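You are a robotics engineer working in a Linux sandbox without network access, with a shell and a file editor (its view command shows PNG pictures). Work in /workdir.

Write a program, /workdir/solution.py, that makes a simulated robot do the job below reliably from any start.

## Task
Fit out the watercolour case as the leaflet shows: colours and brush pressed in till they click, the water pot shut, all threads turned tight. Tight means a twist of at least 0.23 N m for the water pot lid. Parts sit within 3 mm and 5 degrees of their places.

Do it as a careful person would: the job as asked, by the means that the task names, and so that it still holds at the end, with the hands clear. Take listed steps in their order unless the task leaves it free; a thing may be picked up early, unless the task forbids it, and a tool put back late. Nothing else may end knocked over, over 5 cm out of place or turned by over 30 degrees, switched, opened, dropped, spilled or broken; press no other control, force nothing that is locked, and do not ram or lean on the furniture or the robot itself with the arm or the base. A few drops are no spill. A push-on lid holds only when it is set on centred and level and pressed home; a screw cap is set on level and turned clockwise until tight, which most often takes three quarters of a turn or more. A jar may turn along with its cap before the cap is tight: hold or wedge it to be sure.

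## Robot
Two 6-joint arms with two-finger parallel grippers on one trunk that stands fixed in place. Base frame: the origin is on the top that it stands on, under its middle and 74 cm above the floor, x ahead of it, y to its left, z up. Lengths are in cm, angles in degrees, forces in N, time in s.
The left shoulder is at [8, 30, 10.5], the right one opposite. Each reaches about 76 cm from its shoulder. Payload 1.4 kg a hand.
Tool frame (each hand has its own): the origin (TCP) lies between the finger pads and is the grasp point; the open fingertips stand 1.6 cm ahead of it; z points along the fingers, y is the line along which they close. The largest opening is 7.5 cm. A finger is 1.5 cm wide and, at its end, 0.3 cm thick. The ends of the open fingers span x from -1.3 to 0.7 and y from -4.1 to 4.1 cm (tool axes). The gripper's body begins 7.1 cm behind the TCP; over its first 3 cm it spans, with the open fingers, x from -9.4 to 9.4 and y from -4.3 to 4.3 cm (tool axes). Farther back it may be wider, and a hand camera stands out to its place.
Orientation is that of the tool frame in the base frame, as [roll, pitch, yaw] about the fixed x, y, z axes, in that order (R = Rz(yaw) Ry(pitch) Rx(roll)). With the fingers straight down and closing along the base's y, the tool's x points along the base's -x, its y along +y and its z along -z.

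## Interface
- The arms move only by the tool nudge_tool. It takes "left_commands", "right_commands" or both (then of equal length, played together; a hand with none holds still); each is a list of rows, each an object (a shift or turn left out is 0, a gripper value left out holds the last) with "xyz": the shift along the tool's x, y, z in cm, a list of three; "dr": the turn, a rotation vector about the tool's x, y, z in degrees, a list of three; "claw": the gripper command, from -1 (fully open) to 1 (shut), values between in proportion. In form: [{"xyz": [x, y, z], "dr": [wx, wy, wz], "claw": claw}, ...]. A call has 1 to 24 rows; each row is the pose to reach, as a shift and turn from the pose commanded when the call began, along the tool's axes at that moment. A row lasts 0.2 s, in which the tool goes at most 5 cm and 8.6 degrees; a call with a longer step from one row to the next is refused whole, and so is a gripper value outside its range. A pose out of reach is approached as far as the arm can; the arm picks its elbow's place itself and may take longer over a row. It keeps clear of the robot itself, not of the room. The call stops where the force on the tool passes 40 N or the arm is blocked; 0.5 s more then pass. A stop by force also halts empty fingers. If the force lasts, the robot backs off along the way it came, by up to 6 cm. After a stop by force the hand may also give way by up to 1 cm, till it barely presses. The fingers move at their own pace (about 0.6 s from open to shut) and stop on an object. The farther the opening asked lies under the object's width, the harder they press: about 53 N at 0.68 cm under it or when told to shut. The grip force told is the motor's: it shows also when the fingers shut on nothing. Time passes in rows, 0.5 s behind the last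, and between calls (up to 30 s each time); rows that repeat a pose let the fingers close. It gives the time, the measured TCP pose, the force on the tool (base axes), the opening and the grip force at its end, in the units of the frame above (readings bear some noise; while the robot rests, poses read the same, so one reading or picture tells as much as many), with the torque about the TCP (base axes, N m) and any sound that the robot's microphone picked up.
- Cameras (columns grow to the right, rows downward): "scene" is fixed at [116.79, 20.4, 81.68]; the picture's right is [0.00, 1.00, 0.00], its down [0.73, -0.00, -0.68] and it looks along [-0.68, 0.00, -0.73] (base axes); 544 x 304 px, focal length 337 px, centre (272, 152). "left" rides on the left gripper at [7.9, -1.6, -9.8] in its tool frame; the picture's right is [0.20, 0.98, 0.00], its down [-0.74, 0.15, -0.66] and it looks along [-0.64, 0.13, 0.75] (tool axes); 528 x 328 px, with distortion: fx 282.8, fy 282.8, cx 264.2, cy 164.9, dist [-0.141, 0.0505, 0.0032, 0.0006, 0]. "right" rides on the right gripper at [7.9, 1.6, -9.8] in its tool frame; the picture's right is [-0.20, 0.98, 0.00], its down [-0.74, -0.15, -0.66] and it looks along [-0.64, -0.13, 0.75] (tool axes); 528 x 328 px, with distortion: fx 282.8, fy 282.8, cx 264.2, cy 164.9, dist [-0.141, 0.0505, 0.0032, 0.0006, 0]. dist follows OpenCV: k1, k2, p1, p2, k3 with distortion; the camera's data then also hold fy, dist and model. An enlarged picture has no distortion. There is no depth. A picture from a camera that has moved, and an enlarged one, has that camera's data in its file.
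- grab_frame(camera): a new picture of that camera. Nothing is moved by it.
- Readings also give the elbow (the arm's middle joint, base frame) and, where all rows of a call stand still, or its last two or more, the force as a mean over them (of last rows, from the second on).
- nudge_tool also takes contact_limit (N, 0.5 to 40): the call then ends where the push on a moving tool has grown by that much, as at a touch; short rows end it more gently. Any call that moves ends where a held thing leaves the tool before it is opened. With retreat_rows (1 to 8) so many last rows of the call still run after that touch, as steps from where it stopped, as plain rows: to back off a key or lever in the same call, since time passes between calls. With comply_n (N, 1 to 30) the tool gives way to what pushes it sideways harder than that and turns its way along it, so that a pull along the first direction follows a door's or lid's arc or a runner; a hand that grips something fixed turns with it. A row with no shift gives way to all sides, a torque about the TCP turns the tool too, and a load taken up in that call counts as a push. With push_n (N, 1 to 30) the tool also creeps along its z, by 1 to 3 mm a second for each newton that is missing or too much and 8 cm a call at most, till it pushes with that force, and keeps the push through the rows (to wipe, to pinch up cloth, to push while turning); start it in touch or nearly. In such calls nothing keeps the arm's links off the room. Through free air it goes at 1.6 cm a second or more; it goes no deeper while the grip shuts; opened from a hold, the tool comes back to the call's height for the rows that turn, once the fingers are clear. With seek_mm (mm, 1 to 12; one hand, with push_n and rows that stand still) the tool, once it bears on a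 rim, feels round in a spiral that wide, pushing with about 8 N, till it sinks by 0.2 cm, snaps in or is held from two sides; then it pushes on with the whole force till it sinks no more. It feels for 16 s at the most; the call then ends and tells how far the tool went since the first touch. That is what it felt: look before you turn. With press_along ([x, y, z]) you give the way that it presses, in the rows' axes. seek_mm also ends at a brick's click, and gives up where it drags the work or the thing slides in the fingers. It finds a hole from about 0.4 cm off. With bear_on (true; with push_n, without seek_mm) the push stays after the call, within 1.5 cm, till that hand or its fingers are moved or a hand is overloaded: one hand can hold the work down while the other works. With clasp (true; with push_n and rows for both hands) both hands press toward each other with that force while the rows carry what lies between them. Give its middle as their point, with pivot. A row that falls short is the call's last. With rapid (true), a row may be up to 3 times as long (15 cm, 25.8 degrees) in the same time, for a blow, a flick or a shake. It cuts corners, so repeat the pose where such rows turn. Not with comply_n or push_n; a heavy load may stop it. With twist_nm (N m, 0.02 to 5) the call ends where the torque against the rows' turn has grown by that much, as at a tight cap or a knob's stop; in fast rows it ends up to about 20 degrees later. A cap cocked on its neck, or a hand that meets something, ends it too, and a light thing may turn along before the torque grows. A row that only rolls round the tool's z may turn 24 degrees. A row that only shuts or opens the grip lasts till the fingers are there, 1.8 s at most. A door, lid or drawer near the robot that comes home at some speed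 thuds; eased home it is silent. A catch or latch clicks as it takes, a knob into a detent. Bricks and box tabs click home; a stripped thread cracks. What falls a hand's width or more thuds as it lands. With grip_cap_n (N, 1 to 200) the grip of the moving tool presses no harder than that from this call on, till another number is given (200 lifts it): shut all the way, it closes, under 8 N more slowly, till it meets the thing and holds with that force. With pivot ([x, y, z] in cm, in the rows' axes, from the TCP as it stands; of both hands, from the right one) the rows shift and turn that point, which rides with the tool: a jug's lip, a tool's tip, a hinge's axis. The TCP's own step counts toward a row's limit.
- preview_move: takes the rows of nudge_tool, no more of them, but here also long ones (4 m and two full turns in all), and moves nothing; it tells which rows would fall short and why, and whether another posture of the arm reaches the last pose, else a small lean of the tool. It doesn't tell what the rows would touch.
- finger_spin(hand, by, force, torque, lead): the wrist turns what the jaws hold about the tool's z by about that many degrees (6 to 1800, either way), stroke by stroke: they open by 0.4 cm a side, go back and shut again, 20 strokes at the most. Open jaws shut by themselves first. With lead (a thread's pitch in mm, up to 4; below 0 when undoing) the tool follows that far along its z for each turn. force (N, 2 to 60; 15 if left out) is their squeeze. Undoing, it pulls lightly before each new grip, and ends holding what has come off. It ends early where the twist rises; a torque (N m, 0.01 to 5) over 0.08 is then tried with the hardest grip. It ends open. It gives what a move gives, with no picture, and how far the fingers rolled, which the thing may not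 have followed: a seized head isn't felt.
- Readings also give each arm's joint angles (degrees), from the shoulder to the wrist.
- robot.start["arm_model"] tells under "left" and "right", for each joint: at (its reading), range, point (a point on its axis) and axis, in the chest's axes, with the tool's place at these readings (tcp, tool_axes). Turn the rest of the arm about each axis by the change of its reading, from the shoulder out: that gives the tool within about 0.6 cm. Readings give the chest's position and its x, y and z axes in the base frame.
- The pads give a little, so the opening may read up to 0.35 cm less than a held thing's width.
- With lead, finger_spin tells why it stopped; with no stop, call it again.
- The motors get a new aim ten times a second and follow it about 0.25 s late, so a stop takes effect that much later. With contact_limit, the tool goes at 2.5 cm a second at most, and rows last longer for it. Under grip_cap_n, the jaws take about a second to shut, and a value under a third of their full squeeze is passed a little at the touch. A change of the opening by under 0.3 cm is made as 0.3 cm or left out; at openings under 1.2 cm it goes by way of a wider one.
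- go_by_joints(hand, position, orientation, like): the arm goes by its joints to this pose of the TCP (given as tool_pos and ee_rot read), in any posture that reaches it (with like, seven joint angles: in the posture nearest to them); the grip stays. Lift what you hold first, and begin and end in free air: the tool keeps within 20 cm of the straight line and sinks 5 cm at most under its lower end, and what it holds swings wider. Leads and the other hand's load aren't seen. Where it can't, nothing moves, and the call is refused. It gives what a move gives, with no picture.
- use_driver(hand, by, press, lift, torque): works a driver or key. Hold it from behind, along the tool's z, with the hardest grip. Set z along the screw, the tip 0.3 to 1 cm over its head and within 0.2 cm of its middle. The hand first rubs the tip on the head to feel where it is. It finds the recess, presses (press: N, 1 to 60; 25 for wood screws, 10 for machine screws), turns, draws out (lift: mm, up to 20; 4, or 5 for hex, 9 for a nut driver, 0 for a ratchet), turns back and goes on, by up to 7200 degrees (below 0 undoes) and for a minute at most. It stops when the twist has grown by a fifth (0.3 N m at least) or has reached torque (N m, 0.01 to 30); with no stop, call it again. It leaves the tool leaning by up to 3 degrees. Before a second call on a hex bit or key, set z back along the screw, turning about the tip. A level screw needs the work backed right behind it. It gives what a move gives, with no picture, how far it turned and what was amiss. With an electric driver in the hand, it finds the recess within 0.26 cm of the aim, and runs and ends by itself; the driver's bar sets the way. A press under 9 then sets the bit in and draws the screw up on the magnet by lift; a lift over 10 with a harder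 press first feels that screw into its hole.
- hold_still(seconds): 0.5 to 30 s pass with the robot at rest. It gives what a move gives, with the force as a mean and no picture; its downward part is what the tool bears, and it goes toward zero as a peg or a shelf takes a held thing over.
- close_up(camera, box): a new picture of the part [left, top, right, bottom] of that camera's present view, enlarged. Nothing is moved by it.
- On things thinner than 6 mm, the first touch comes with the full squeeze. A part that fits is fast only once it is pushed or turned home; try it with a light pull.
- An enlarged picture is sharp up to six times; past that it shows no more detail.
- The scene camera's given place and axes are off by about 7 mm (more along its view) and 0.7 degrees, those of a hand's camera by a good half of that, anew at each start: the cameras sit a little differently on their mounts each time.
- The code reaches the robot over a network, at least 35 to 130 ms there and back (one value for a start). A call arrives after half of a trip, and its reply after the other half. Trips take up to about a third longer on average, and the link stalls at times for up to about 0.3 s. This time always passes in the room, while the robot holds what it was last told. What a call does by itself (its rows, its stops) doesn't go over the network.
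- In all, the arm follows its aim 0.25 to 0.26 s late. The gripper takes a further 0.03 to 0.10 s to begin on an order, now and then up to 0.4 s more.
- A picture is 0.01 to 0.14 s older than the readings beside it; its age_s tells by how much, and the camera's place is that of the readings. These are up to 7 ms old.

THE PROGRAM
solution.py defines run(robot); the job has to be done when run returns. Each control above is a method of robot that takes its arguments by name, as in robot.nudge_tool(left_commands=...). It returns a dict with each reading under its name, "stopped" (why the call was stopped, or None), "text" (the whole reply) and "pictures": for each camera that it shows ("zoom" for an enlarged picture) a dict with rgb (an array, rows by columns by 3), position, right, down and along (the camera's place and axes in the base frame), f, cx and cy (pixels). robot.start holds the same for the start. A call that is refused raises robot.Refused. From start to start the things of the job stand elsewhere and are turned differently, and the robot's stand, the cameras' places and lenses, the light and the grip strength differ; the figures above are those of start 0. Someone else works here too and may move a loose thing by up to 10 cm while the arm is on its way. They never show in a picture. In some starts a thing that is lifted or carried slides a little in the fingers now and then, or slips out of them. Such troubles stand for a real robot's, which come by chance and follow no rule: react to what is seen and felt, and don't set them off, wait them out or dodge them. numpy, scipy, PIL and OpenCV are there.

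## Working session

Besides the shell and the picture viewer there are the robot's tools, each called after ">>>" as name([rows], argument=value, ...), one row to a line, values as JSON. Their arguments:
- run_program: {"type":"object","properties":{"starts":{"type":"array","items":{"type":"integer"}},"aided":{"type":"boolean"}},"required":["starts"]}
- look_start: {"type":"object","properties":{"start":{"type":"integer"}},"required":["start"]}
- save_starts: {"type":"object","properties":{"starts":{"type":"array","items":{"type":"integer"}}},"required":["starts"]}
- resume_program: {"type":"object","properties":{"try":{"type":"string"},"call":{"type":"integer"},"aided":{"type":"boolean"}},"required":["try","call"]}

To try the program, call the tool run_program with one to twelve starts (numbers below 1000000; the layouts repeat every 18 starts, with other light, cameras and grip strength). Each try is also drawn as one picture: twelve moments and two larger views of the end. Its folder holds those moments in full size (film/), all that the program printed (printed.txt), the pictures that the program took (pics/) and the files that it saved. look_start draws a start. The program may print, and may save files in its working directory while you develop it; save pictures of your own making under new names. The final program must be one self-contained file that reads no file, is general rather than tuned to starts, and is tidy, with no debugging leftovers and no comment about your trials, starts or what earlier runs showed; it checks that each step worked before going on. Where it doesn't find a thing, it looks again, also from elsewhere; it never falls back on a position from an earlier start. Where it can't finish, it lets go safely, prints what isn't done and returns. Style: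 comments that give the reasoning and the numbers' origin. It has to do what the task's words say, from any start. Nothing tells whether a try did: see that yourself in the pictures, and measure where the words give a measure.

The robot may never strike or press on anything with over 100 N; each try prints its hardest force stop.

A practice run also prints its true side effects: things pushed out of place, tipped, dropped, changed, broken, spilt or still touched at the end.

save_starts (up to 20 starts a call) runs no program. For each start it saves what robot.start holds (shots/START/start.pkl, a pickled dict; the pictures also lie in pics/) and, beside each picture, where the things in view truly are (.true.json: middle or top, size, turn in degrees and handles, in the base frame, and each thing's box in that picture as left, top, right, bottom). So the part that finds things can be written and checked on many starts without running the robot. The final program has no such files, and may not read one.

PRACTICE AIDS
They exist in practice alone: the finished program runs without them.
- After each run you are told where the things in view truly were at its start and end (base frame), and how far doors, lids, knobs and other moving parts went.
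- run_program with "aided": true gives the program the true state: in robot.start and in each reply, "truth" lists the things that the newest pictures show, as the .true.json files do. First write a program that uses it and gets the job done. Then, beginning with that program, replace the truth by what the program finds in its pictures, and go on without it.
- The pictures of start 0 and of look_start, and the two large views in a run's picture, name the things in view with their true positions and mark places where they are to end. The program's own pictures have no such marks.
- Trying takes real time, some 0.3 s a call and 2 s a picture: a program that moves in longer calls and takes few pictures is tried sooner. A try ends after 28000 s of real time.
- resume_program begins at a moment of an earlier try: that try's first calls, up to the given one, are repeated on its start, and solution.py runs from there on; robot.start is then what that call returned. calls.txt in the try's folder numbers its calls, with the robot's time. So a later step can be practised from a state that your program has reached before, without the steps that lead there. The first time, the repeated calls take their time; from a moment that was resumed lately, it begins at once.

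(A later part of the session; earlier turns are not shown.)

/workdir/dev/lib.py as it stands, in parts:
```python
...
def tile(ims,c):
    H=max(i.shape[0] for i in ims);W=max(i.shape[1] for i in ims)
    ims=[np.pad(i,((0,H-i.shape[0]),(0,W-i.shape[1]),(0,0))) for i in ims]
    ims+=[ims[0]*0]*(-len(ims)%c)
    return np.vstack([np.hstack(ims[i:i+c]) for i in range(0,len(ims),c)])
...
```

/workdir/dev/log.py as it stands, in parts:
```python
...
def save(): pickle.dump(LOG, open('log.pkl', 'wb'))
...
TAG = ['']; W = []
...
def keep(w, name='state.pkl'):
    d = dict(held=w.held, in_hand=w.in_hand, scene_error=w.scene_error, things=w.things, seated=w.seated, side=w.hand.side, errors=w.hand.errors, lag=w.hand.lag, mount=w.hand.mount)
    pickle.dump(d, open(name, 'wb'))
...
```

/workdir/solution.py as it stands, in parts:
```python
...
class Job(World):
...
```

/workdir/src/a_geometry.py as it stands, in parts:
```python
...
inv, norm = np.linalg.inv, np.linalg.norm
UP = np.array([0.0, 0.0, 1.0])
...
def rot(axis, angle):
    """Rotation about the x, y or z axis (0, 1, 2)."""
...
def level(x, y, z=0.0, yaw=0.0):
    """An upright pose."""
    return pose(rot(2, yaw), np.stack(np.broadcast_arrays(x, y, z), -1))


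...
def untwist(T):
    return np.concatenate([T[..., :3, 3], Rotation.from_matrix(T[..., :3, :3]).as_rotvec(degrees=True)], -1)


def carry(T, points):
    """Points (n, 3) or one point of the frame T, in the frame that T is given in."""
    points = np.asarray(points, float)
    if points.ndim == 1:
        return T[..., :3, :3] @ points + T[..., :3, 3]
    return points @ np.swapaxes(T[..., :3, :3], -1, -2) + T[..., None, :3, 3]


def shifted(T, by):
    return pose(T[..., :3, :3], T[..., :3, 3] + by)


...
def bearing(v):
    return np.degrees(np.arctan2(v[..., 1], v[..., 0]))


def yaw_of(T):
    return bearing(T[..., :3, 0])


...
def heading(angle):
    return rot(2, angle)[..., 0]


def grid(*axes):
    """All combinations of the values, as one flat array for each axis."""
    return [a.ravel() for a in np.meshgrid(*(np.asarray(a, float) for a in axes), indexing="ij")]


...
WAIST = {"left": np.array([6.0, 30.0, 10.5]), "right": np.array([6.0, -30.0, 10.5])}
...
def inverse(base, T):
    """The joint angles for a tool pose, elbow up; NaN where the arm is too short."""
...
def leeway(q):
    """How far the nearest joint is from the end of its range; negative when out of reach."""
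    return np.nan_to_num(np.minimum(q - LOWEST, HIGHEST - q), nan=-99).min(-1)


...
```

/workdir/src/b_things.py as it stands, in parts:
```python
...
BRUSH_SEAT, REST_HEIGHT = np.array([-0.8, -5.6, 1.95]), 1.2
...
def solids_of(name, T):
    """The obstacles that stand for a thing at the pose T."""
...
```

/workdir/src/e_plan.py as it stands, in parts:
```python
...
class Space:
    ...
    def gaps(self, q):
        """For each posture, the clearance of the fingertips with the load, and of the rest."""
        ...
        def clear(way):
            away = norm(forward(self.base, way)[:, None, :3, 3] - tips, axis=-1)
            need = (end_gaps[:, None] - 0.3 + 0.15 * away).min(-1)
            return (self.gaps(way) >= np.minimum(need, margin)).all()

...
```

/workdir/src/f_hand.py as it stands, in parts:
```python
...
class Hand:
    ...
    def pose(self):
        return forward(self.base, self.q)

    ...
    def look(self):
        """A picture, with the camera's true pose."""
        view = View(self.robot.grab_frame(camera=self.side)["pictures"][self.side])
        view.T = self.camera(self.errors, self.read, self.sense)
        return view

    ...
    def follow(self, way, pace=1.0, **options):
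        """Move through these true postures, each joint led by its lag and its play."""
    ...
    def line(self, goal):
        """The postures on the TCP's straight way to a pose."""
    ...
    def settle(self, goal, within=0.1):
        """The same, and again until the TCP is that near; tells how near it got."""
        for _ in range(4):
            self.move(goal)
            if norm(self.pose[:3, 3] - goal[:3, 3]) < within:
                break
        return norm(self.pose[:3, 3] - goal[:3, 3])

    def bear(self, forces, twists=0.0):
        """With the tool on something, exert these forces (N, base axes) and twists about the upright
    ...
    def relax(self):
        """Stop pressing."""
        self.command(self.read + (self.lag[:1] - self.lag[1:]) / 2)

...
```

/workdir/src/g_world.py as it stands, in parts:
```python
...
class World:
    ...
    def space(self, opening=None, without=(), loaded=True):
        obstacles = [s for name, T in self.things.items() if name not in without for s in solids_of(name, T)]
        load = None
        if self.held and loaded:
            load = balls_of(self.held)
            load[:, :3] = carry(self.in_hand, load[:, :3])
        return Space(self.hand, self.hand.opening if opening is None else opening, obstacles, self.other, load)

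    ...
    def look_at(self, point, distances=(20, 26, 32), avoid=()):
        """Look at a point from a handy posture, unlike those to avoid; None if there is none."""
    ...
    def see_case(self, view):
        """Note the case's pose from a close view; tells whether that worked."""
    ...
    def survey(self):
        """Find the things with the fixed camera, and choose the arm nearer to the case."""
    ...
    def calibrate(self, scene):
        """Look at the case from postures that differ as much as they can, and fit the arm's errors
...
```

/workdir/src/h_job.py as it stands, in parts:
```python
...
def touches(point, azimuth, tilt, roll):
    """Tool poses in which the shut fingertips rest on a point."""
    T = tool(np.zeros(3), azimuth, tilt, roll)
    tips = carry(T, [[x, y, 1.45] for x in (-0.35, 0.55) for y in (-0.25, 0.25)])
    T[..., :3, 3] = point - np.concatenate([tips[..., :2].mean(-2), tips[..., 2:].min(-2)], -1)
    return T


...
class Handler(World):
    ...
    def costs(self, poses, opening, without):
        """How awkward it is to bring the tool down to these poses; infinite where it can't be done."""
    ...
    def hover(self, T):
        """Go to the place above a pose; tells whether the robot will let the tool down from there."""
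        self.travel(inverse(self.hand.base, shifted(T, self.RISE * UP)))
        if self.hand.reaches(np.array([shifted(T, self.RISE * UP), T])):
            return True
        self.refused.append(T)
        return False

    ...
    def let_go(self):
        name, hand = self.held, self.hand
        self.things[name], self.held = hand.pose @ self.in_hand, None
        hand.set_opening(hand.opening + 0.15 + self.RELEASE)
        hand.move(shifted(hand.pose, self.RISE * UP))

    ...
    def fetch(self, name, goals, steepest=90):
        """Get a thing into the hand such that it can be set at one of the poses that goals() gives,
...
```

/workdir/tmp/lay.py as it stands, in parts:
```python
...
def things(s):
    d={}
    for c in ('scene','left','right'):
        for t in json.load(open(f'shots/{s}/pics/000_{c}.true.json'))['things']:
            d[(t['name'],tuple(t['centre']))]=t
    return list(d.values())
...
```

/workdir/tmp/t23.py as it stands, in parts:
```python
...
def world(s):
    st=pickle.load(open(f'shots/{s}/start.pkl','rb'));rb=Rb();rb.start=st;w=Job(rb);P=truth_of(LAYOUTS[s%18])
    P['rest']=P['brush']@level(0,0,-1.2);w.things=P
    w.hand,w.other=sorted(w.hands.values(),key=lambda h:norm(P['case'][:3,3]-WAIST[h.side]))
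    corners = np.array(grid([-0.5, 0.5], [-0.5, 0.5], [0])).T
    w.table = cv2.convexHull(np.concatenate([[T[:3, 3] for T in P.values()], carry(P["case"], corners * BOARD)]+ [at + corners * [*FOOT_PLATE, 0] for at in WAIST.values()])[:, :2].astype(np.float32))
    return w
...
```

```bash
cd /workdir && cat dev/layouts.py dev/lib.py dev/log.py dev/e7.py tmp/t23.py tmp/show.py tmp/lay.py
```

```text
LAYOUTS={0: {'blocks': [[51.6, 10.6, 32.0], [34.1, 2.2, 56.0], [24.4, 10.3, 75.0], [68.8, 44.0, 57.0], [18.4, 20.9, 61.0], [81.0, 39.8, 73.0], [35.4, 13.5, 72.0], [27.0, 16.9, 21.0], [64.9, 30.8, 37.0], [29.0, -5.3, 57.0]], 'case': [46.6, 30.1, 45.0], 'pot': [57.9, 46.5, 51.0], 'lid': [59.9, 59.4, -116.0], 'brush': [45.1, 46.8, 47.0], 'rest': [44.6, 46.3, 47.0], 'leaflet': [29.2, 56.3, 39.0]}, 1: {'blocks': [[26.6, -23.1, -65.0], [27.3, -4.5, -16.0], [26.6, -11.5, -40.0], [50.1, -62.4, -26.0], [45.3, -11.9, -53.0], [58.9, -52.1, -37.0], [21.4, -31.7, -26.0], [31.1, -15.1, -52.0], [39.8, -50.9, -73.0], [14.9, -27.8, -68.0]], 'case': [43.5, -33.6, -60.0], 'pot': [67.0, -37.1, -19.0], 'lid': [65.6, -55.1, 152.0], 'brush': [52.8, -22.3, -46.0], 'leaflet': [69.8, -12.5, -49.0]}, 2: {'blocks': [[35.3, 10.6, 15.0], [12.9, 11.9, 89.0], [24.3, 11.7, 57.0], [73.1, 40.8, 48.0], [18.1, 22.2, 55.0], [72.3, 56.2, 70.0], [47.8, 6.5, 33.0], [28.3, 16.2, 72.0], [59.9, 42.0, 66.0], [16.2, 6.7, 15.0]], 'case': [46.8, 27.6, 29.0], 'pot': [67.9, 35.3, 46.0], 'lid': [68.3, 50.9, -130.0], 'brush': [39.2, 40.3, 49.0], 'rest': [38.8, 39.8, 49.0], 'leaflet': [31.5, 54.6, 48.0]}, 3: {'blocks': [[25.0, -39.3, -52.0], [14.2, -17.4, -64.0], [26.5, -5.3, -68.0], [60.6, -47.8, -29.0], [36.5, -8.6, -70.0], [73.4, -51.2, -77.0], [23.8, -16.4, -47.0], [31.5, -17.1, -44.0], [42.7, -50.0, -93.0], [21.5, -23.2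, -63.0]], 'case': [43.7, -32.4, -38.0], 'pot': [61.6, -29.9, -56.0], 'lid': [65.2, -57.7, 155.0], 'brush': [52.7, -18.3, -19.0], 'leaflet': [62.2, -4.5, -45.0]}, 4: {'blocks': [[25.2, -27.8, -57.0], [19.5, -13.4, -46.0], [22.0, -17.1, -20.0], [46.0, -62.8, -50.0], [35.2, -18.6, -35.0], [63.8, -66.5, -70.0], [14.9, -35.7, -18.0], [31.0, -25.0, -40.0], [42.2, -60.3, -46.0], [15.8, -24.7, -99.0]], 'case': [41.1, -40.9, -48.0], 'pot': [62.4, -45.9, -58.0], 'lid': [65.6, -55.9, 170.0], 'brush': [44.6, -27.9, -40.0], 'leaflet': [71.8, -24.5, -36.0]}, 5: {'blocks': [[51.0, 12.9, 36.0], [18.1, 7.3, 45.0], [20.7, 11.7, 61.0], [71.9, 38.3, 57.0], [25.3, 15.3, 31.0], [74.6, 44.7, 67.0], [46.8, 7.1, 46.0], [37.6, 11.0, 32.0], [62.9, 21.7, 51.0], [40.8, 3.4, 66.0]], 'case': [48.5, 29.7, 40.0], 'pot': [58.8, 47.7, 28.0], 'lid': [65.6, 40.7, -142.0], 'brush': [40.4, 38.6, 37.0], 'rest': [39.8, 38.2, 37.0], 'leaflet': [30.6, 54.8, 35.0]}, 6: {'blocks': [[15.0, 3.2, -118.0], [24.5, 17.4, -44.0], [15.7, -2.2, -82.0], [18.9, -45.2, -56.0], [35.4, 2.3, -117.0], [9.3, -51.7, -84.0], [17.1, 10.1, -63.0], [22.7, 1.4, -105.0], [20.1, -38.9, -125.0], [9.1, 2.3, -69.0]], 'case': [21.7, -20.0, -98.0], 'pot': [29.8, -39.8, -81.0], 'lid': [32.4, -47.0, 118.0], 'brush': [34.0, -25.8, -90.0], 'leaflet': [51.5, -22.2, -87.0], 'rest': [34.0, -25.2, -90.0]}, 7: {'blocks': [[7.5, -4.0, -130.0], [34.0, 17.5, -55.0], [34.2, 10.8, -60.0], [28.7, -38.0, -57.0], [31.1, 1.4, -54.0], [9.6, -42.8, -84.0], [18.0, 0.0, -74.0], [23.6, 4.6, -110.0], [18.9, -42.2, -122.0], [24.2, 17.3, -114.0]], 'case': [22.2, -19.7, -98.0], 'pot': [35.4, -39.1, -98.0], 'lid': [35.4, -49.2, 81.0], 'brush': [38.3, -19.5, -107.0], 'rest': [38.5, -18.9, -107.0], 'leaflet': [55.3, -7.6, -89.0]}, 8: {'blocks': [[36.8, 14.4, 3.0], [14.9, 17.3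, 23.0], [26.0, 36.4, 18.0], [66.2, 52.6, 82.0], [21.1, 20.9, 47.0], [73.3, 39.1, 61.0], [42.5, 8.4, 58.0], [28.1, 24.6, 13.0], [65.6, 45.9, 12.0], [29.1, 12.4, 6.0]], 'case': [47.9, 31.9, 35.0], 'pot': [56.3, 54.5, 58.0], 'lid': [57.3, 63.8, -150.0], 'brush': [36.0, 50.4, 60.0], 'rest': [35.7, 49.8, 60.0], 'leaflet': [28.5, 65.7, 44.0]}, 9: {'blocks': [[43.9, 6.7, 20.0], [15.2, 11.2, 96.0], [33.7, 12.3, 56.0], [68.1, 47.1, 25.0], [20.3, 18.7, 38.0], [78.1, 44.1, 79.0], [21.9, 9.7, 19.0], [29.6, 19.6, 38.0], [58.7, 42.4, 37.0], [32.2, 0.6, 26.0]], 'case': [48.9, 27.3, 48.0], 'pot': [54.6, 51.4, 39.0], 'lid': [61.0, 55.1, -118.0], 'brush': [43.9, 42.8, 42.0], 'leaflet': [29.7, 52.8, 55.0]}, 10: {'blocks': [[13.3, 1.9, -84.0], [33.0, 16.5, -46.0], [37.1, -4.1, -85.0], [11.9, -46.4, -63.0], [34.5, 8.0, -118.0], [19.6, -56.1, -66.0], [9.0, 6.6, -57.0], [19.8, 5.8, -61.0], [22.7, -41.1, -115.0], [17.5, 11.5, -127.0]], 'case': [21.6, -17.0, -98.0], 'pot': [29.6, -38.1, -82.0], 'lid': [32.4, -49.4, 117.0], 'brush': [35.2, -18.2, -95.0], 'rest': [35.2, -17.6, -95.0], 'leaflet': [54.0, -12.3, -95.0]}, 11: {'blocks': [[26.0, -26.5, -85.0], [23.2, -5.6, -24.0], [40.6, -14.2, -12.0], [57.0, -53.2, -23.0], [24.3, -19.5, -69.0], [63.7, -62.2, -7.0], [21.2, -15.0, -62.0], [31.5, -17.3, -86.0], [56.0, -46.0, -46.0], [13.8, -10.7, -24.0]], 'case': [43.0, -34.1, -41.0], 'pot': [62.8, -44.4, -38.0], 'lid': [71.3, -42.5, 140.0], 'brush': [56.8, -30.6, -55.0], 'leaflet': [59.9, -9.7, -49.0]}, 12: {'blocks': [[35.4, 16.2, 56.0], [20.7, 11.4, 53.0], [21.7, 32.4, 77.0], [70.4, 50.8, 31.0], [24.2, 20.2, 18.0], [80.2, 47.3, 78.0], [40.6, 12.9, 20.0], [31.5, 22.7, 57.0], [70.8, 41.1, 43.0], [30.1, 1.1, -6.0]], 'case': [49.1, 33.9, 70.0], 'pot': [56.2, 57.6, 36.0], 'lid': [66.5, 56.9, -145.0], 'brush':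 [40.8, 51.4, 57.0], 'rest': [40.4, 50.9, 57.0], 'leaflet': [29.4, 66.7, 49.0]}, 13: {'blocks': [[19.9, -31.9, -97.0], [24.6, 1.1, -66.0], [26.9, -10.9, -20.0], [49.2, -57.5, -31.0], [36.6, -12.8, -77.0], [57.4, -63.7, -77.0], [17.9, -26.3, -41.0], [27.9, -16.6, -56.0], [39.5, -52.5, -84.0], [26.9, -3.6, -53.0]], 'case': [42.7, -32.5, -36.0], 'pot': [63.4, -42.1, -43.0], 'lid': [64.9, -53.7, 142.0], 'brush': [59.7, -28.6, -35.0], 'leaflet': [65.5, -9.2, -40.0]}, 14: {'blocks': [[31.2, -30.9, -80.0], [30.2, -12.7, -6.0], [34.7, -20.0, -26.0], [51.4, -60.3, -49.0], [44.4, -18.4, -45.0], [66.0, -68.0, -73.0], [22.1, -29.2, -45.0], [35.9, -27.4, -63.0], [47.3, -58.2, -48.0], [18.8, -25.4, -49.0]], 'case': [48.3, -39.6, -48.0], 'pot': [69.9, -42.1, -45.0], 'lid': [61.8, -53.0, 128.0], 'brush': [54.0, -25.1, -38.0], 'leaflet': [68.0, -12.9, -54.0]}, 15: {'blocks': [[37.5, 5.9, 33.0], [19.3, 8.9, 61.0], [22.9, 12.8, 79.0], [71.1, 35.0, 64.0], [25.2, 21.4, 56.0], [71.9, 47.0, 31.0], [30.2, 4.2, 50.0], [32.3, 12.0, 73.0], [62.0, 45.7, 58.0], [28.8, 16.6, 24.0]], 'case': [48.3, 27.1, 63.0], 'pot': [55.7, 50.7, 52.0], 'lid': [63.3, 58.0, -149.0], 'brush': [38.4, 39.7, 40.0], 'leaflet': [30.4, 53.5, 47.0], 'rest': [37.9, 39.3, 40.0]}, 16: {'blocks': [[21.7, -27.3, -72.0], [30.1, -6.7, -43.0], [38.5, -7.4, -36.0], [48.6, -57.8, -45.0], [37.4, -14.0, -26.0], [63.1, -61.6, -31.0], [28.3, -12.4, -41.0], [21.8, -19.7, -20.0], [40.4, -52.0, -50.0], [9.8, -15.6, -33.0]], 'case': [43.3, -33.7, -42.0], 'pot': [59.9, -46.7, -67.0], 'lid': [68.7, -50.3, 126.0], 'brush': [59.0, -31.7, -42.0], 'leaflet': [71.2, -14.2, -40.0]}, 17: {'blocks': [[21.7, -30.0, -60.0], [23.5, -20.4, -22.0], [23.5, -9.2, -25.0], [46.0, -56.9, -20.0], [25.7, -13.2, -47.0], [72.9, -55.5, -76.0], [15.3, -21.8, -24.0], [46.9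, -14.6, -89.0], [41.4, -50.1, -60.0], [20.4, -24.7, -37.0]], 'case': [43.7, -33.8, -38.0], 'pot': [60.9, -43.9, -24.0], 'lid': [61.5, -59.2, 132.0], 'brush': [56.7, -27.2, -51.0], 'leaflet': [75.9, -17.9, -54.0]}}
def truth_of(lay):
    P = {k: level(v[0], v[1], 0, v[2]) for k, v in lay.items() if k != 'blocks'}
    for c, v in zip(COLOURS, lay['blocks']): P[c] = level(v[0], v[1], 0, v[2])
    P['brush'] = P['brush'] @ level(-0.65, 0, 1.2)
    if 'leaflet' in P: P['leaflet'] = P['leaflet'] @ level(0, -9.65)
    return P
import glob,pickle,json,time,sys
exec(''.join(open(f).read() for f in sorted(glob.glob('/workdir/src/*.py'))))
np.set_printoptions(precision=2,suppress=True,linewidth=170)
def wr(im,f='tmp/a.png'): cv2.imwrite(f,np.ascontiguousarray(np.clip(im,0,255).astype(np.uint8)[...,::-1]))
def tile(ims,c):
    H=max(i.shape[0] for i in ims);W=max(i.shape[1] for i in ims)
    ims=[np.pad(i,((0,H-i.shape[0]),(0,W-i.shape[1]),(0,0))) for i in ims]
    ims+=[ims[0]*0]*(-len(ims)%c)
    return np.vstack([np.hstack(ims[i:i+c]) for i in range(0,len(ims),c)])
def things(s):
    d={}
    for c in ('scene','left','right'):
        for t in json.load(open(f'/workdir/shots/{s%18}/pics/000_{c}.true.json'))['things']:
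            if 'size' in t: d.setdefault((t['name'],tuple(t['centre'])),t)
    return list(d.values())
def draw(im,v,P,col=(255,0,255),closed=True,k=1):
    cv2.polylines(im,[np.round(np.clip((v.pixels(P)+.5)*k-.5,-3000,3000)*8).astype(np.int32)],closed,col,1,cv2.LINE_AA,3)
exec(open('/workdir/dev/layouts.py').read())
def vload(f):
    d=json.load(open(f[:-4]+'.json'));d['rgb']=cv2.imread(f)[...,::-1];return View(d)


import pickle, time
np.set_printoptions(precision=2, suppress=True, linewidth=170)
LOG = []
def slim(r): return {k: v for k, v in r.items() if k not in ('pictures', 'arm_model')}
def save(): pickle.dump(LOG, open('log.pkl', 'wb'))
def pack(v): return dict(rgb=v.rgb.astype(np.uint8),right=v.T[:3,0],down=v.T[:3,1],along=v.T[:3,2],position=v.eye,f=v.f[0],fy=v.f[1],cx=v.centre[0]+.5,cy=v.centre[1]+.5,dist=v.dist)
_look = Hand.look
def _logged(self):
    v = _look(self); LOG.append(('pic', pack(v), self.pose, self.opening, TAG[0], dict(W[0].things) if W else None, W and W[0].in_hand, W and set(W[0].seated))); return v
TAG = ['']; W = []
Hand.look = _logged
def keep(w, name='state.pkl'):
    d = dict(held=w.held, in_hand=w.in_hand, scene_error=w.scene_error, things=w.things, seated=w.seated, side=w.hand.side, errors=w.hand.errors, lag=w.hand.lag, mount=w.hand.mount)
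    pickle.dump(d, open(name, 'wb'))
def revive(robot, path=None):
    r = robot.hold_still(seconds=0.5)
    robot.start = {**r, 'pictures': {s: robot.grab_frame(camera=s)['pictures'][s] for s in MIRROR}}
    w = Job(robot)
    if path:
        d = pickle.load(open(path, 'rb')); w.things, w.seated = d['things'], d['seated']
        w.hand, w.other = sorted(w.hands.values(), key=lambda h: h.side != d['side'])
        w.hand.errors, w.hand.lag, w.hand.mount = d['errors'], d['lag'], d['mount']
        for k in ('held', 'in_hand', 'scene_error'):
            if k in d: setattr(w, k, d[k])
    for h in w.hands.values():
        if r[h.side + '_finger_force'] > 5: h.grip = 1
    return w
def odd(r): return [l for l in r['text'].split('\n') if not any(l.startswith(p) for p in ('left_', 'right_', 'chest', 't:', 'stops so', 'right joints allow', 'left joints allow'))]
def push(h, force, rows=3):
    J = jacobian(h.base, h.q); torque = J[:3].T @ force * 57.3 / 100
    d = torque / STIFFNESS
    d = d + np.clip(d / 0.3, -1, 1) * h.lag.mean(0)
    return h.command(h.read + np.r_[np.linspace(0, 1, rows + 1)[1:], 1][:, None] * d)
def truth(robot, h, near):
    t = robot.grab_frame(camera=h.side)['truth']
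    return [(x['name'][-5:], x['centre'], x.get('yaw'), x.get('tilt'), x.get('foot_top_z')) for x in t if 'centre' in x and (norm(np.array(x['centre'][:2]) - near[:2]) < 2.5 or 'case' in x['name'])]

def run(robot):
    w = Job(robot); W.append(w)
    try: job(w)
    finally: keep(w); save()
def job(w):
    w.calibrate(w.survey()); h = w.hand; heard = w.robot.heard
    for name in ORDER:
        if name not in w.things: print(name, 'unseen'); continue
        goals = w.things['case'] @ level(*WELLS[name], np.array([0, 180]))
        p = w.plan(name, goals)
        if p is None: print(name, 'no plan'); continue
        G, width, goal = p; goal = inv(w.things['case']) @ goal; TAG[0] = name + ' pick'
        h.grip = 1 - (width + 1.6) / 3.75
        w.hover(w.things[name] @ G, 4)
        v = h.look(); w.note(w.sightings([v])); f = fit_block(v, w.things[name], (1, 1, .1, .3, .3, 8), 8)
        w.things[name] = level(*f.T[:2, 3], 0, yaw_of(f.T))
        h.settle(shifted(w.things[name] @ G, 1.5 * UP), 0.2); h.settle(w.things[name] @ G, 0.25)
        h.set_opening(0); w.in_hand = inv(h.pose) @ w.things.pop(name); w.held = name
        w.in_hand[1, 3] = 0
        print('==', name, width, 'tilt', lean_of(G @ pose(FINGERS_DOWN)).round(), 'grip', h.opening, untwist(G @ w.in_hand)[:3])
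        h.move(shifted(h.pose, 4 * UP)); TAG[0] = name + ' held'; h.look()
        w.hover(w.things['case'] @ goal @ inv(w.in_hand), 3.5)
        for rise in (0.8, None):
            v = h.look(); fc = w.see_case(v)
            print('  case %.2f' % fc.share, untwist(inv(w.things['case']) @ fc.T)[[0, 1, 2, 5]], untwist(inv(fc.T @ goal) @ h.pose @ w.in_hand)[[0, 1, 2, 5]], end='')
            w.things['case'] = fc.T
            if rise: h.settle(shifted(fc.T @ goal @ inv(w.in_hand), rise * UP), 0.08)
        def state(tag): print(' |', tag, untwist(inv(w.things['case'] @ goal) @ h.pose @ w.in_hand)[:3], round(h.reply[h.side + '_wrist_force'][2]), h.reply['stopped'] or '', heard or '', end='')
        print(); heard.clear()
        h.follow(h.line(w.things['case'] @ goal @ inv(w.in_hand)), 0.2); state('down')
        a = yaw_of(w.things['case']) + np.array([0, 180, 90, 270])
        h.bear(np.r_[np.repeat(1.5 * heading(a), 2, 0), np.zeros((1, 3))] - 3 * UP); state('dither')
        for F in (12, 16, 20, 25, 30):
            h.bear([-F * UP] * 2); state(F)
            if heard: break
        h.relax(); h.set_opening(width + 0.7); w.held = None
        h.move(shifted(h.pose, 3 * UP))
        w.things[name] = w.things['case'] @ goal; TAG[0] = name + ' left'
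        v = h.look(); fc = w.see_case(v); f = fit_block(v, w.things[name], (.2, .2, .3, 3, 3, 2), 6)
        print('\n  left %.2f' % f.share, untwist(inv(fc.T @ goal) @ f.T), heard); w.seated.add(name); w.things['case'] = level(*fc.T[:2, 3], 0, yaw_of(fc.T))
from dev.lib import *
class Rb: pass
def world(s):
    st=pickle.load(open(f'shots/{s}/start.pkl','rb'));rb=Rb();rb.start=st;w=Job(rb);P=truth_of(LAYOUTS[s%18])
    P['rest']=P['brush']@level(0,0,-1.2);w.things=P
    w.hand,w.other=sorted(w.hands.values(),key=lambda h:norm(P['case'][:3,3]-WAIST[h.side]))
    corners = np.array(grid([-0.5, 0.5], [-0.5, 0.5], [0])).T
    w.table = cv2.convexHull(np.concatenate([[T[:3, 3] for T in P.values()], carry(P["case"], corners * BOARD)]+ [at + corners * [*FOOT_PLATE, 0] for at in WAIST.values()])[:, :2].astype(np.float32))
    return w
class Stop(Exception): pass
if __name__=='__main__':
  for s in range(18):
    w=world(s);o=[];t0=time.time();C=w.things['case']
    def hv(T): raise Stop('%d'%tilt_of(T))
    w.hover=hv
    for n in ORDER+['brush','lid','pot']:
        seats=C@(level(*WELLS[n],np.array([0,180])) if n in COLOURS else level(*BRUSH_SEAT)[None] if n=='brush' else level(*RING,np.arange(0,360,30)))
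        r=norm((w.things[n][:3,3]-WAIST[w.hand.side])[:2])
        p=w.plan(n,seats) if n!='lid' else None
        if p: o.append('%d'%tilt_of(p[0]))
        else:
            p=w.plan(n,w.free_spots(n))
            if p: o.append('%s:S%d'%(n,tilt_of(p[0])))
            else:
                try: w.drag(n)
                except Stop as e: o.append('%s(%d):D%s'%(n,r,e))
                except Trouble as e: o.append('%s(%d):FAIL'%(n,r))
        if n!='lid': w.things[n]=seats[0]
        else: del w.things[n]
    print(s,*o,'%.0fs'%(time.time()-t0))
from dev.lib import *
# usage: show.py run tag [first last] [crop]
L=[l for l in pickle.load(open(glob.glob(f'runs/{sys.argv[1]}*/log.pkl')[0],'rb')) if l[0]=='pic' and sys.argv[2] in l[4]]
a,b=(int(x) for x in sys.argv[3:5]) if len(sys.argv)>3 else (0,12)
print(len(L));wr(tile([l[1]['rgb'] for l in L[a:b]],3))
import json,glob,numpy as np,cv2,sys,pickle
from dev.explib import *
def things(s):
    d={}
    for c in ('scene','left','right'):
        for t in json.load(open(f'shots/{s}/pics/000_{c}.true.json'))['things']:
            d[(t['name'],tuple(t['centre']))]=t
    return list(d.values())
if __name__=='__main__':
  ims=[]
  for s in [int(a) for a in sys.argv[1:]]:
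    k=3.2;im=np.full((int(125*k),int(165*k),3),255,np.uint8)
    P=lambda p:(int((p[1]+82)*k),int((p[0]+25)*k))
    for h in (-30,30):
        cv2.circle(im,P((6,h)),int(5*k),(0,0,0),-1)
        for r in (46,60,66): cv2.circle(im,P((6,h)),int(r*k),(210,210,210),1)
    cv2.circle(im,P((-1,0)),int(4.5*k),(0,0,0),-1)
    T=things(s)
    for t in T:
        if 'size' not in t: continue
        a,b=t['size'][:2];c=np.array(t['centre'][:2]);R=rz(t.get('yaw',0))[:2,:2]
        pts=np.array([P(c+R@[x*a/2,y*b/2]) for x,y in ((-1,-1),(1,-1),(1,1),(-1,1))])
        col={'watercolour block':(0,0,255),'water pot':(255,0,0),'water pot lid':(0,0,0),'watercolour case':(0,80,160),'watercolour leaflet':(0,160,0)}.get(t['name'],(160,0,160))
        cv2.polylines(im,[pts],True,col,1)
        if t['name']=='watercolour case': cv2.circle(im,P(c+R@[10.1,2.6]),int(2.4*k),col,1)
    st=pickle.load(open(f'shots/{s}/start.pkl','rb'))
    for h in ('left','right'): cv2.drawMarker(im,P(st[h+'_tool_pos']),(0,160,255),0,10,2)
    cv2.putText(im,f"{s} n={len(T)}",(3,15),0,.5,(0,0,0));cv2.rectangle(im,(0,0),im.shape[1::-1],(0,0,0))
    ims.append(im)
  cv2.imwrite('tmp/a.png',np.vstack([np.hstack(ims[i:i+3]) for i in range(0,len(ims),3)]))
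```

View /workdir/start0/pics/000_scene.png

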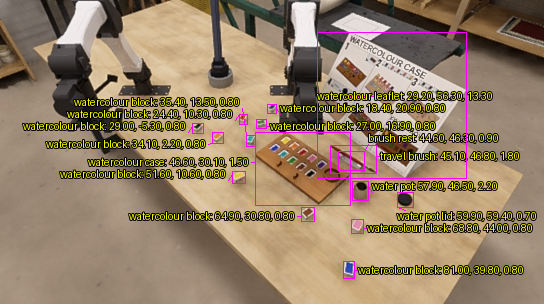

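```bash
cd /workdir && nproc && free -g && time ./py tmp/t23.py
```

```text
2
               total        used        free      shared  buff/cache   available
Mem:               3           0           3           0           0           3
Swap:              0           0           0
0 10 pink(64):D35 4 4 14 14 40 4 4 blue(75):D65 10 lid:S40 25 1s
1 14 25 4 4 4 black(9):D10 4 0 0 29 14 lid:S45 40 1s
2 10 pink(67):D50 4 4 4 10 35 4 14 blue(71):FAIL 10 lid(65):D45 40 0s
3 10 29 4 4 4 10 4 4 0 blue(70):D50 14 lid:S45 29 0s
4 10 19 4 4 4 10 10 0 4 blue(68):D45 4 lid:S45 35 0s
5 10 pink(66):D40 4 4 14 14 35 10 10 blue(70):D50 14 lid:S35 29 0s
6 4 0 0 19 0 black(32):D14 0 0 4 0 4 lid:S0 0 1s
7 0 14 14 29 yellow(26):D19 14 0 4 0 0 4 lid:S0 0 1s
8 10 pink(64):D35 4 4 4 14 40 4 4 blue(67):D40 10 lid:S40 29 0s
9 25 pink(64):FAIL 4 10 10 25 brown(54):D45 10 4 blue(73):FAIL 29 lid(60):FAIL pot(53):FAIL 0s
10 14 4 4 25 0 10 0 4 0 0 0 lid:S0 0 0s
11 10 29 10 4 4 10 25 0 0 50 19 lid(66):D40 35 0s
12 10 pink(67):D40 4 4 0 14 brown(65):D40 10 10 blue(76):D70 25 lid(66):D40 29 0s
13 10 19 4 4 4 10 4 0 0 50 25 lid:S45 35 0s
14 19 25 10 10 4 14 14 4 4 blue(71):D50 14 lid:S35 50 0s
15 10 pink(65):D40 4 0 4 14 brown(58):D35 4 0 blue(68):FAIL 19 lid(63):FAIL 45 0s
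16 10 19 4 4 4 4 4 0 0 45 25 lid(65):D40 29 0s
17 10 14 4 4 4 10 4 10 0 blue(71):D50 19 lid:S40 29 0s
real	0m8.206s
user	0m8.091s
sys	0m0.312s
```

```bash
cd /workdir && cat > tmp/t24.py <<'E'
from tmp.t23 import *
for s,name in ((2,'blue'),(9,'pink'),(9,'blue'),(9,'lid'),(9,'pot'),(15,'blue'),(15,'lid')):
    w=world(s);hand=w.hand;at=w.things[name][:3,3]
    top, out = UP * solids_of(name, w.things[name])[0][1][2] * 2, bearing(at - WAIST[hand.side])
    turn, tilt, roll = grid(np.arange(-180, 180, 15), np.arange(0, 76, 5), np.arange(-90, 91, 30))
    T = touches(at + top, out + turn, tilt, roll)
    c=w.costs(T,0,[name]); Q=inverse(hand.base,T); ok=leeway(Q)>2
    g=w.space(0,[name]).gaps(Q[ok])
    g2=w.space(0,[name,'leaflet']).gaps(Q[ok])
    print(s,name,'ok',ok.sum(),'finite',np.isfinite(c).sum(),'best gaps',g.max(1),'no leaflet',g2.max(1), 'leaflet', w.things['leaflet'][:2,3], yaw_of(w.things['leaflet']), carry(w.things['leaflet']@pose(rot(0,-28)),[[-21,0,0],[-21,0,30],[21,0,0],[21,0,30]]).ravel())
E
./py tmp/t24.py; ./py tmp/lay.py 2 9 15; ls shots/9/pics shots/27/pics
```

```text
2 blue ok 164 finite 0 best gaps [ 1.6  -0.43] no leaflet [1.6  2.77] leaflet [38.67 48.14] 48.00000000000001 [24.62 32.54  0.   14.15 41.96 26.49 52.72 63.75  0.   42.26 73.17 26.49]
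9 pink ok 356 finite 0 best gaps [ 1.6  -0.83] no leaflet [1.6  4.01] leaflet [37.6  47.26] 55.0 [25.56 30.06  0.   14.02 38.14 26.49 49.65 64.47  0.   38.11 72.55 26.49]
9 blue ok 101 finite 0 best gaps [ 1.59 -1.61] no leaflet [1.59 2.85] leaflet [37.6  47.26] 55.0 [25.56 30.06  0.   14.02 38.14 26.49 49.65 64.47  0.   38.11 72.55 26.49]
9 lid ok 471 finite 0 best gaps [ 1.4  -1.49] no leaflet [1.4  2.83] leaflet [37.6  47.26] 55.0 [25.56 30.06  0.   14.02 38.14 26.49 49.65 64.47  0.   38.11 72.55 26.49]
9 pot ok 682 finite 0 best gaps [4.4  0.02] no leaflet [4.4  6.55] leaflet [37.6  47.26] 55.0 [25.56 30.06  0.   14.02 38.14 26.49 49.65 64.47  0.   38.11 72.55 26.49]
15 blue ok 254 finite 0 best gaps [1.6 0.3] no leaflet [1.6 3.6] leaflet [37.46 46.92] 47.0 [23.14 31.56  0.   12.84 41.17 26.49 51.78 62.28  0.   41.48 71.88 26.49]
15 lid ok 372 finite 0 best gaps [ 1.4  -0.86] no leaflet [1.4  3.71] leaflet [37.46 46.92] 47.0 [23.14 31.56  0.   12.84 41.17 26.49 51.78 62.28  0.   41.48 71.88 26.49]
shots/27/pics:
000_left.json
000_left.png
000_left.true.json
000_right.json
000_right.png
000_right.true.json
000_scene.json
000_scene.png
000_scene.true.json

shots/9/pics:
000_left.json
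000_left.png
000_left.true.json
000_right.json
000_right.png
000_right.true.json
000_scene.json
000_scene.png
000_scene.true.json
```

View /workdir/tmp/a.png

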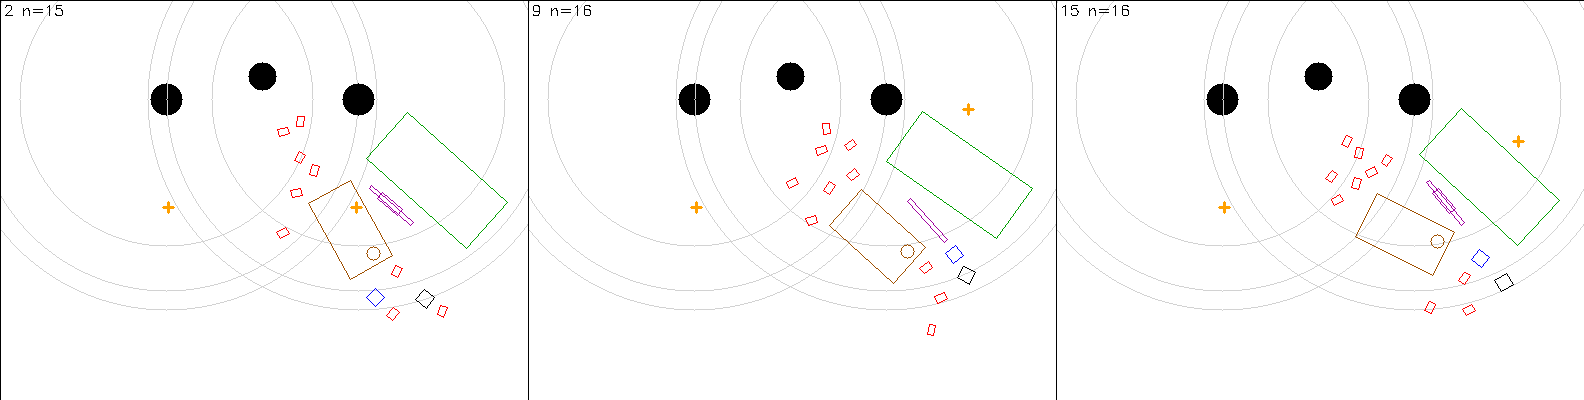

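```bash
cd /workdir && ls runs; ls runs/020*/ runs/020*/pics | head -40; cat > tmp/t25.py <<'E'
from dev.lib import *
ims=[]
for s in (9,27,15,2):
    im=cv2.imread(f'shots/{s}/pics/000_scene.png')[...,::-1]
    ims.append(cv2.resize(im,None,fx=1.8,fy=1.8,interpolation=cv2.INTER_CUBIC))
wr(tile(ims,2))
E
./py tmp/t25.py
```

```text
002_start0
003_start9
004_start0
005_start0
006_start0
006_start5
008_start9
009_start0
010_start0
011_start36
011_start37
011_start43
011_start45
012_start1
012_start2
012_start7
015_start1
016_start1
017_start1
018_start1
019_start4
020_start4
runs/020_start4/:
calls.txt
film
film.png
log.pkl
pics
printed.txt
solution.py
state.pkl

runs/020_start4/pics:
000_left.json
000_left.png
000_right.json
000_right.png
000_scene.json
000_scene.png
001_scene.json
001_scene.png
002_zoom.json
002_zoom.png
003_zoom.json
003_zoom.png
004_zoom.json
004_zoom.png
005_zoom.json
005_zoom.png
006_zoom.json
006_zoom.png
007_zoom.json
007_zoom.png
008_zoom.json
008_zoom.png
011_right.json
011_right.png
014_right.json
014_right.png
016_right.json
016_right.png
018_right.json
```

View /workdir/tmp/a.png

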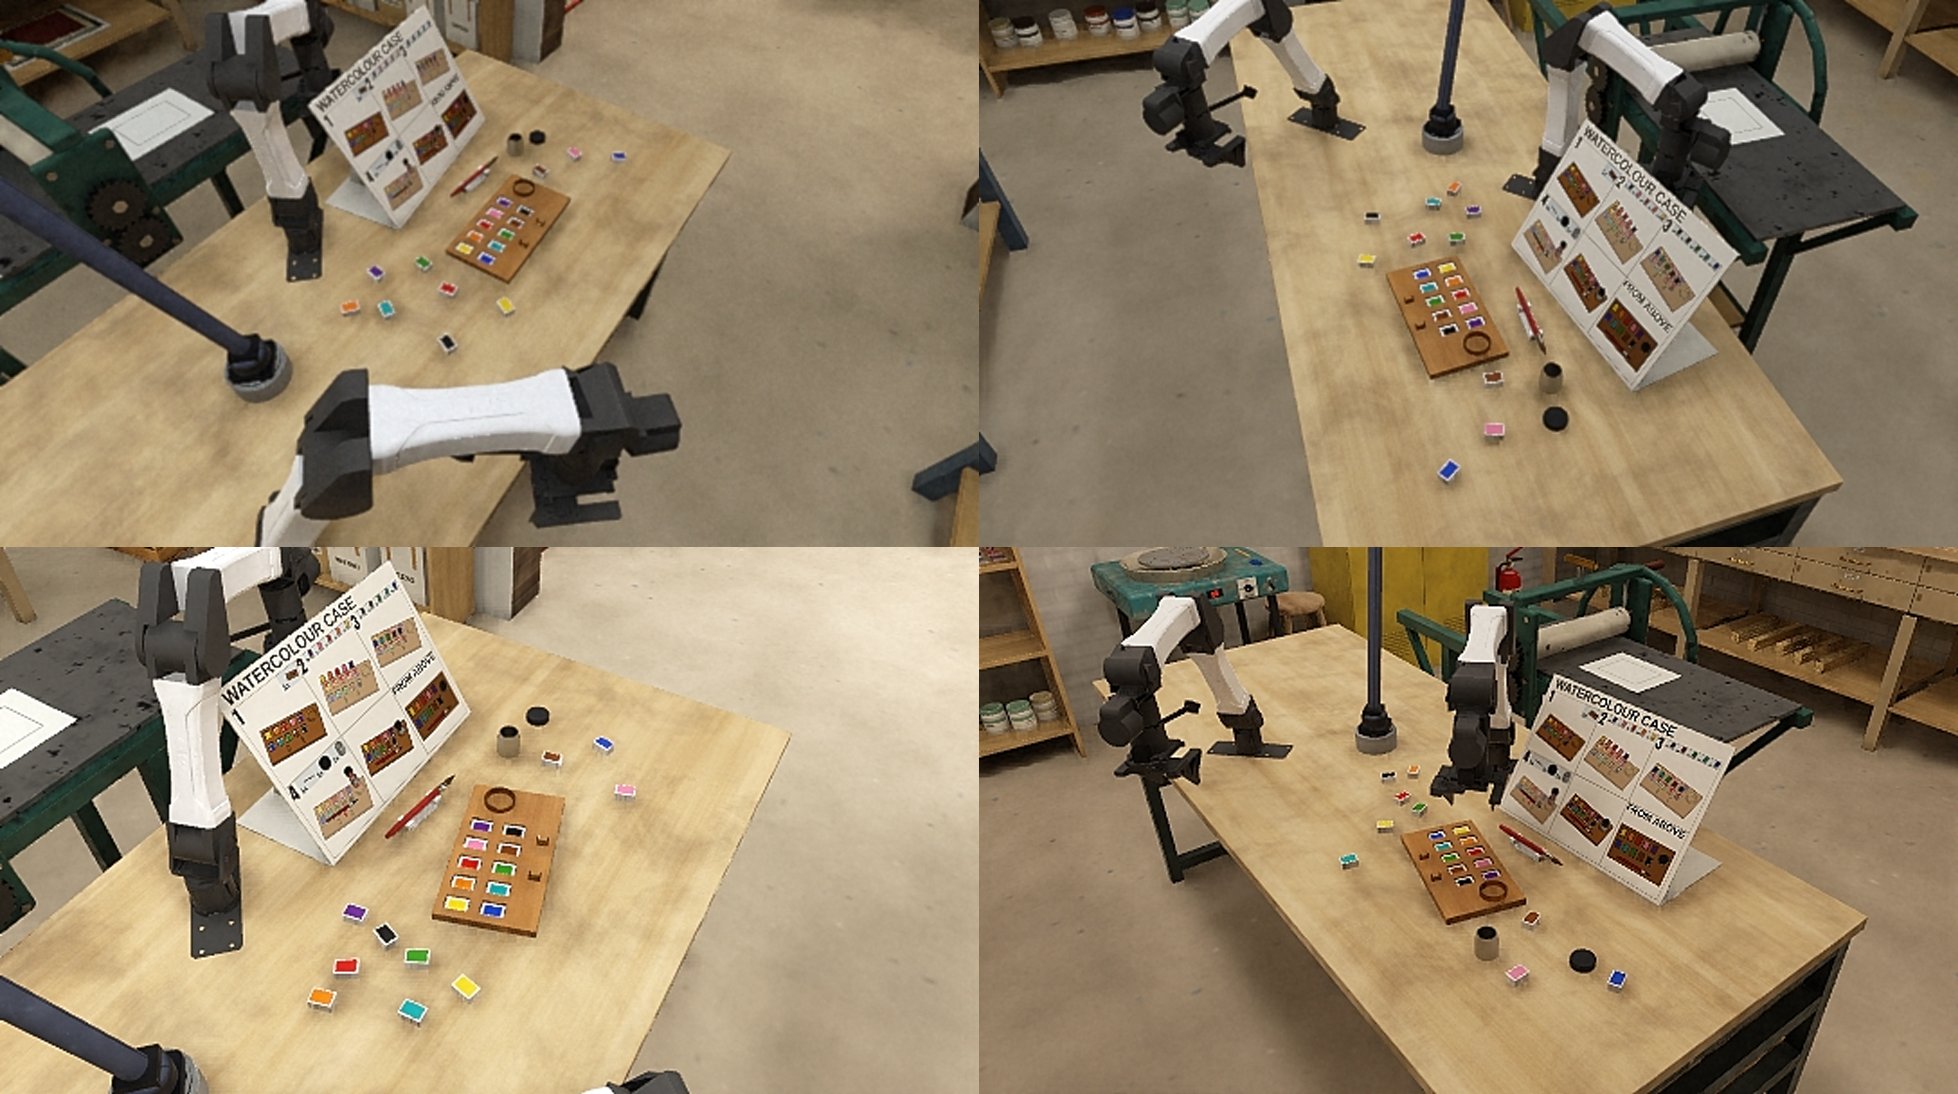

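```bash
cd /workdir && cat > dev/e9.py <<'E'

def run(robot):
    w = Job(robot); W.append(w)
    try: job(w)
    finally: keep(w); save()
def tr(w, key):
    t = w.robot.grab_frame(camera=w.hand.side)['truth']
    return [{k: v for k, v in x.items() if k not in ('box', 'size', 'handles')} for x in t if any(k in x['name'] for k in key)]
def job(w):
    w.calibrate(w.survey()); h = w.hand; heard = w.robot.heard
    keep(w, 'calib.pkl'); print('calibrated', h.reply['t'], {n: untwist(T)[[0, 1, 2, 5]] for n, T in w.things.items()})
    TAG[0] = 'brush'
    seat = level(*BRUSH_SEAT)
    w.fetch('brush', lambda: (w.things['case'] @ seat)[None])
    print('grip', h.opening, untwist(w.in_hand), tr(w, ['brush']))
    def target(rise): return shifted(w.things['case'] @ seat @ inv(w.in_hand), rise * UP)
    w.hover(target(0)); print(w.see_case(w.look()))
    h.settle(target(2.4), .15); print(w.see_case(h.look()))
    h.settle(target(1.4), .07); print(w.see_case(h.look()))
    def state(tag):
        t = tr(w, ['brush', 'case']); c = [x for x in t if 'case' in x['name']][0]; b = [x for x in t if x['name'] == 'travel brush'][0]
        print(' |', tag, untwist(inv(w.things['case'] @ seat) @ h.pose @ w.in_hand), round(h.reply[h.side + '_wrist_force'][2]), h.reply['stopped'] or '', heard or '', carry(inv(level(*c['centre'][:2], 0, c['yaw'])), b['centre']), b['yaw'] - c['yaw'], b.get('tilt'))
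    state('over'); heard.clear()
    h.follow(h.line(target(0)), 0.2); state('down'); h.look()
    a = yaw_of(w.things['case']) + np.array([90, 270])
    h.bear(np.r_[np.repeat(1.5 * heading(a), 2, 0), np.zeros((1, 3))] - 3 * UP); state('dither')
    for F in (8, 12, 16, 20, 25, 30):
        h.bear([-F * UP] * 2); state(F)
        if len(heard) > 1: break
    h.relax(); state('relax'); w.let_go(); state('left'); h.look(); print(tr(w, ['brush', 'case', 'pot']))
    TAG[0] = 'pot'
    for d in (16, 22, 30):
        w.look_at(w.things.get('pot', w.things['lid'])[:3, 3] + 3 * UP, (d,)); print(d, {n: T[:3, 3] for n, T in w.seen.items()})
E
./mk dev/log.py dev/layouts.py dev/e9.py
```

```text
(no output)
```

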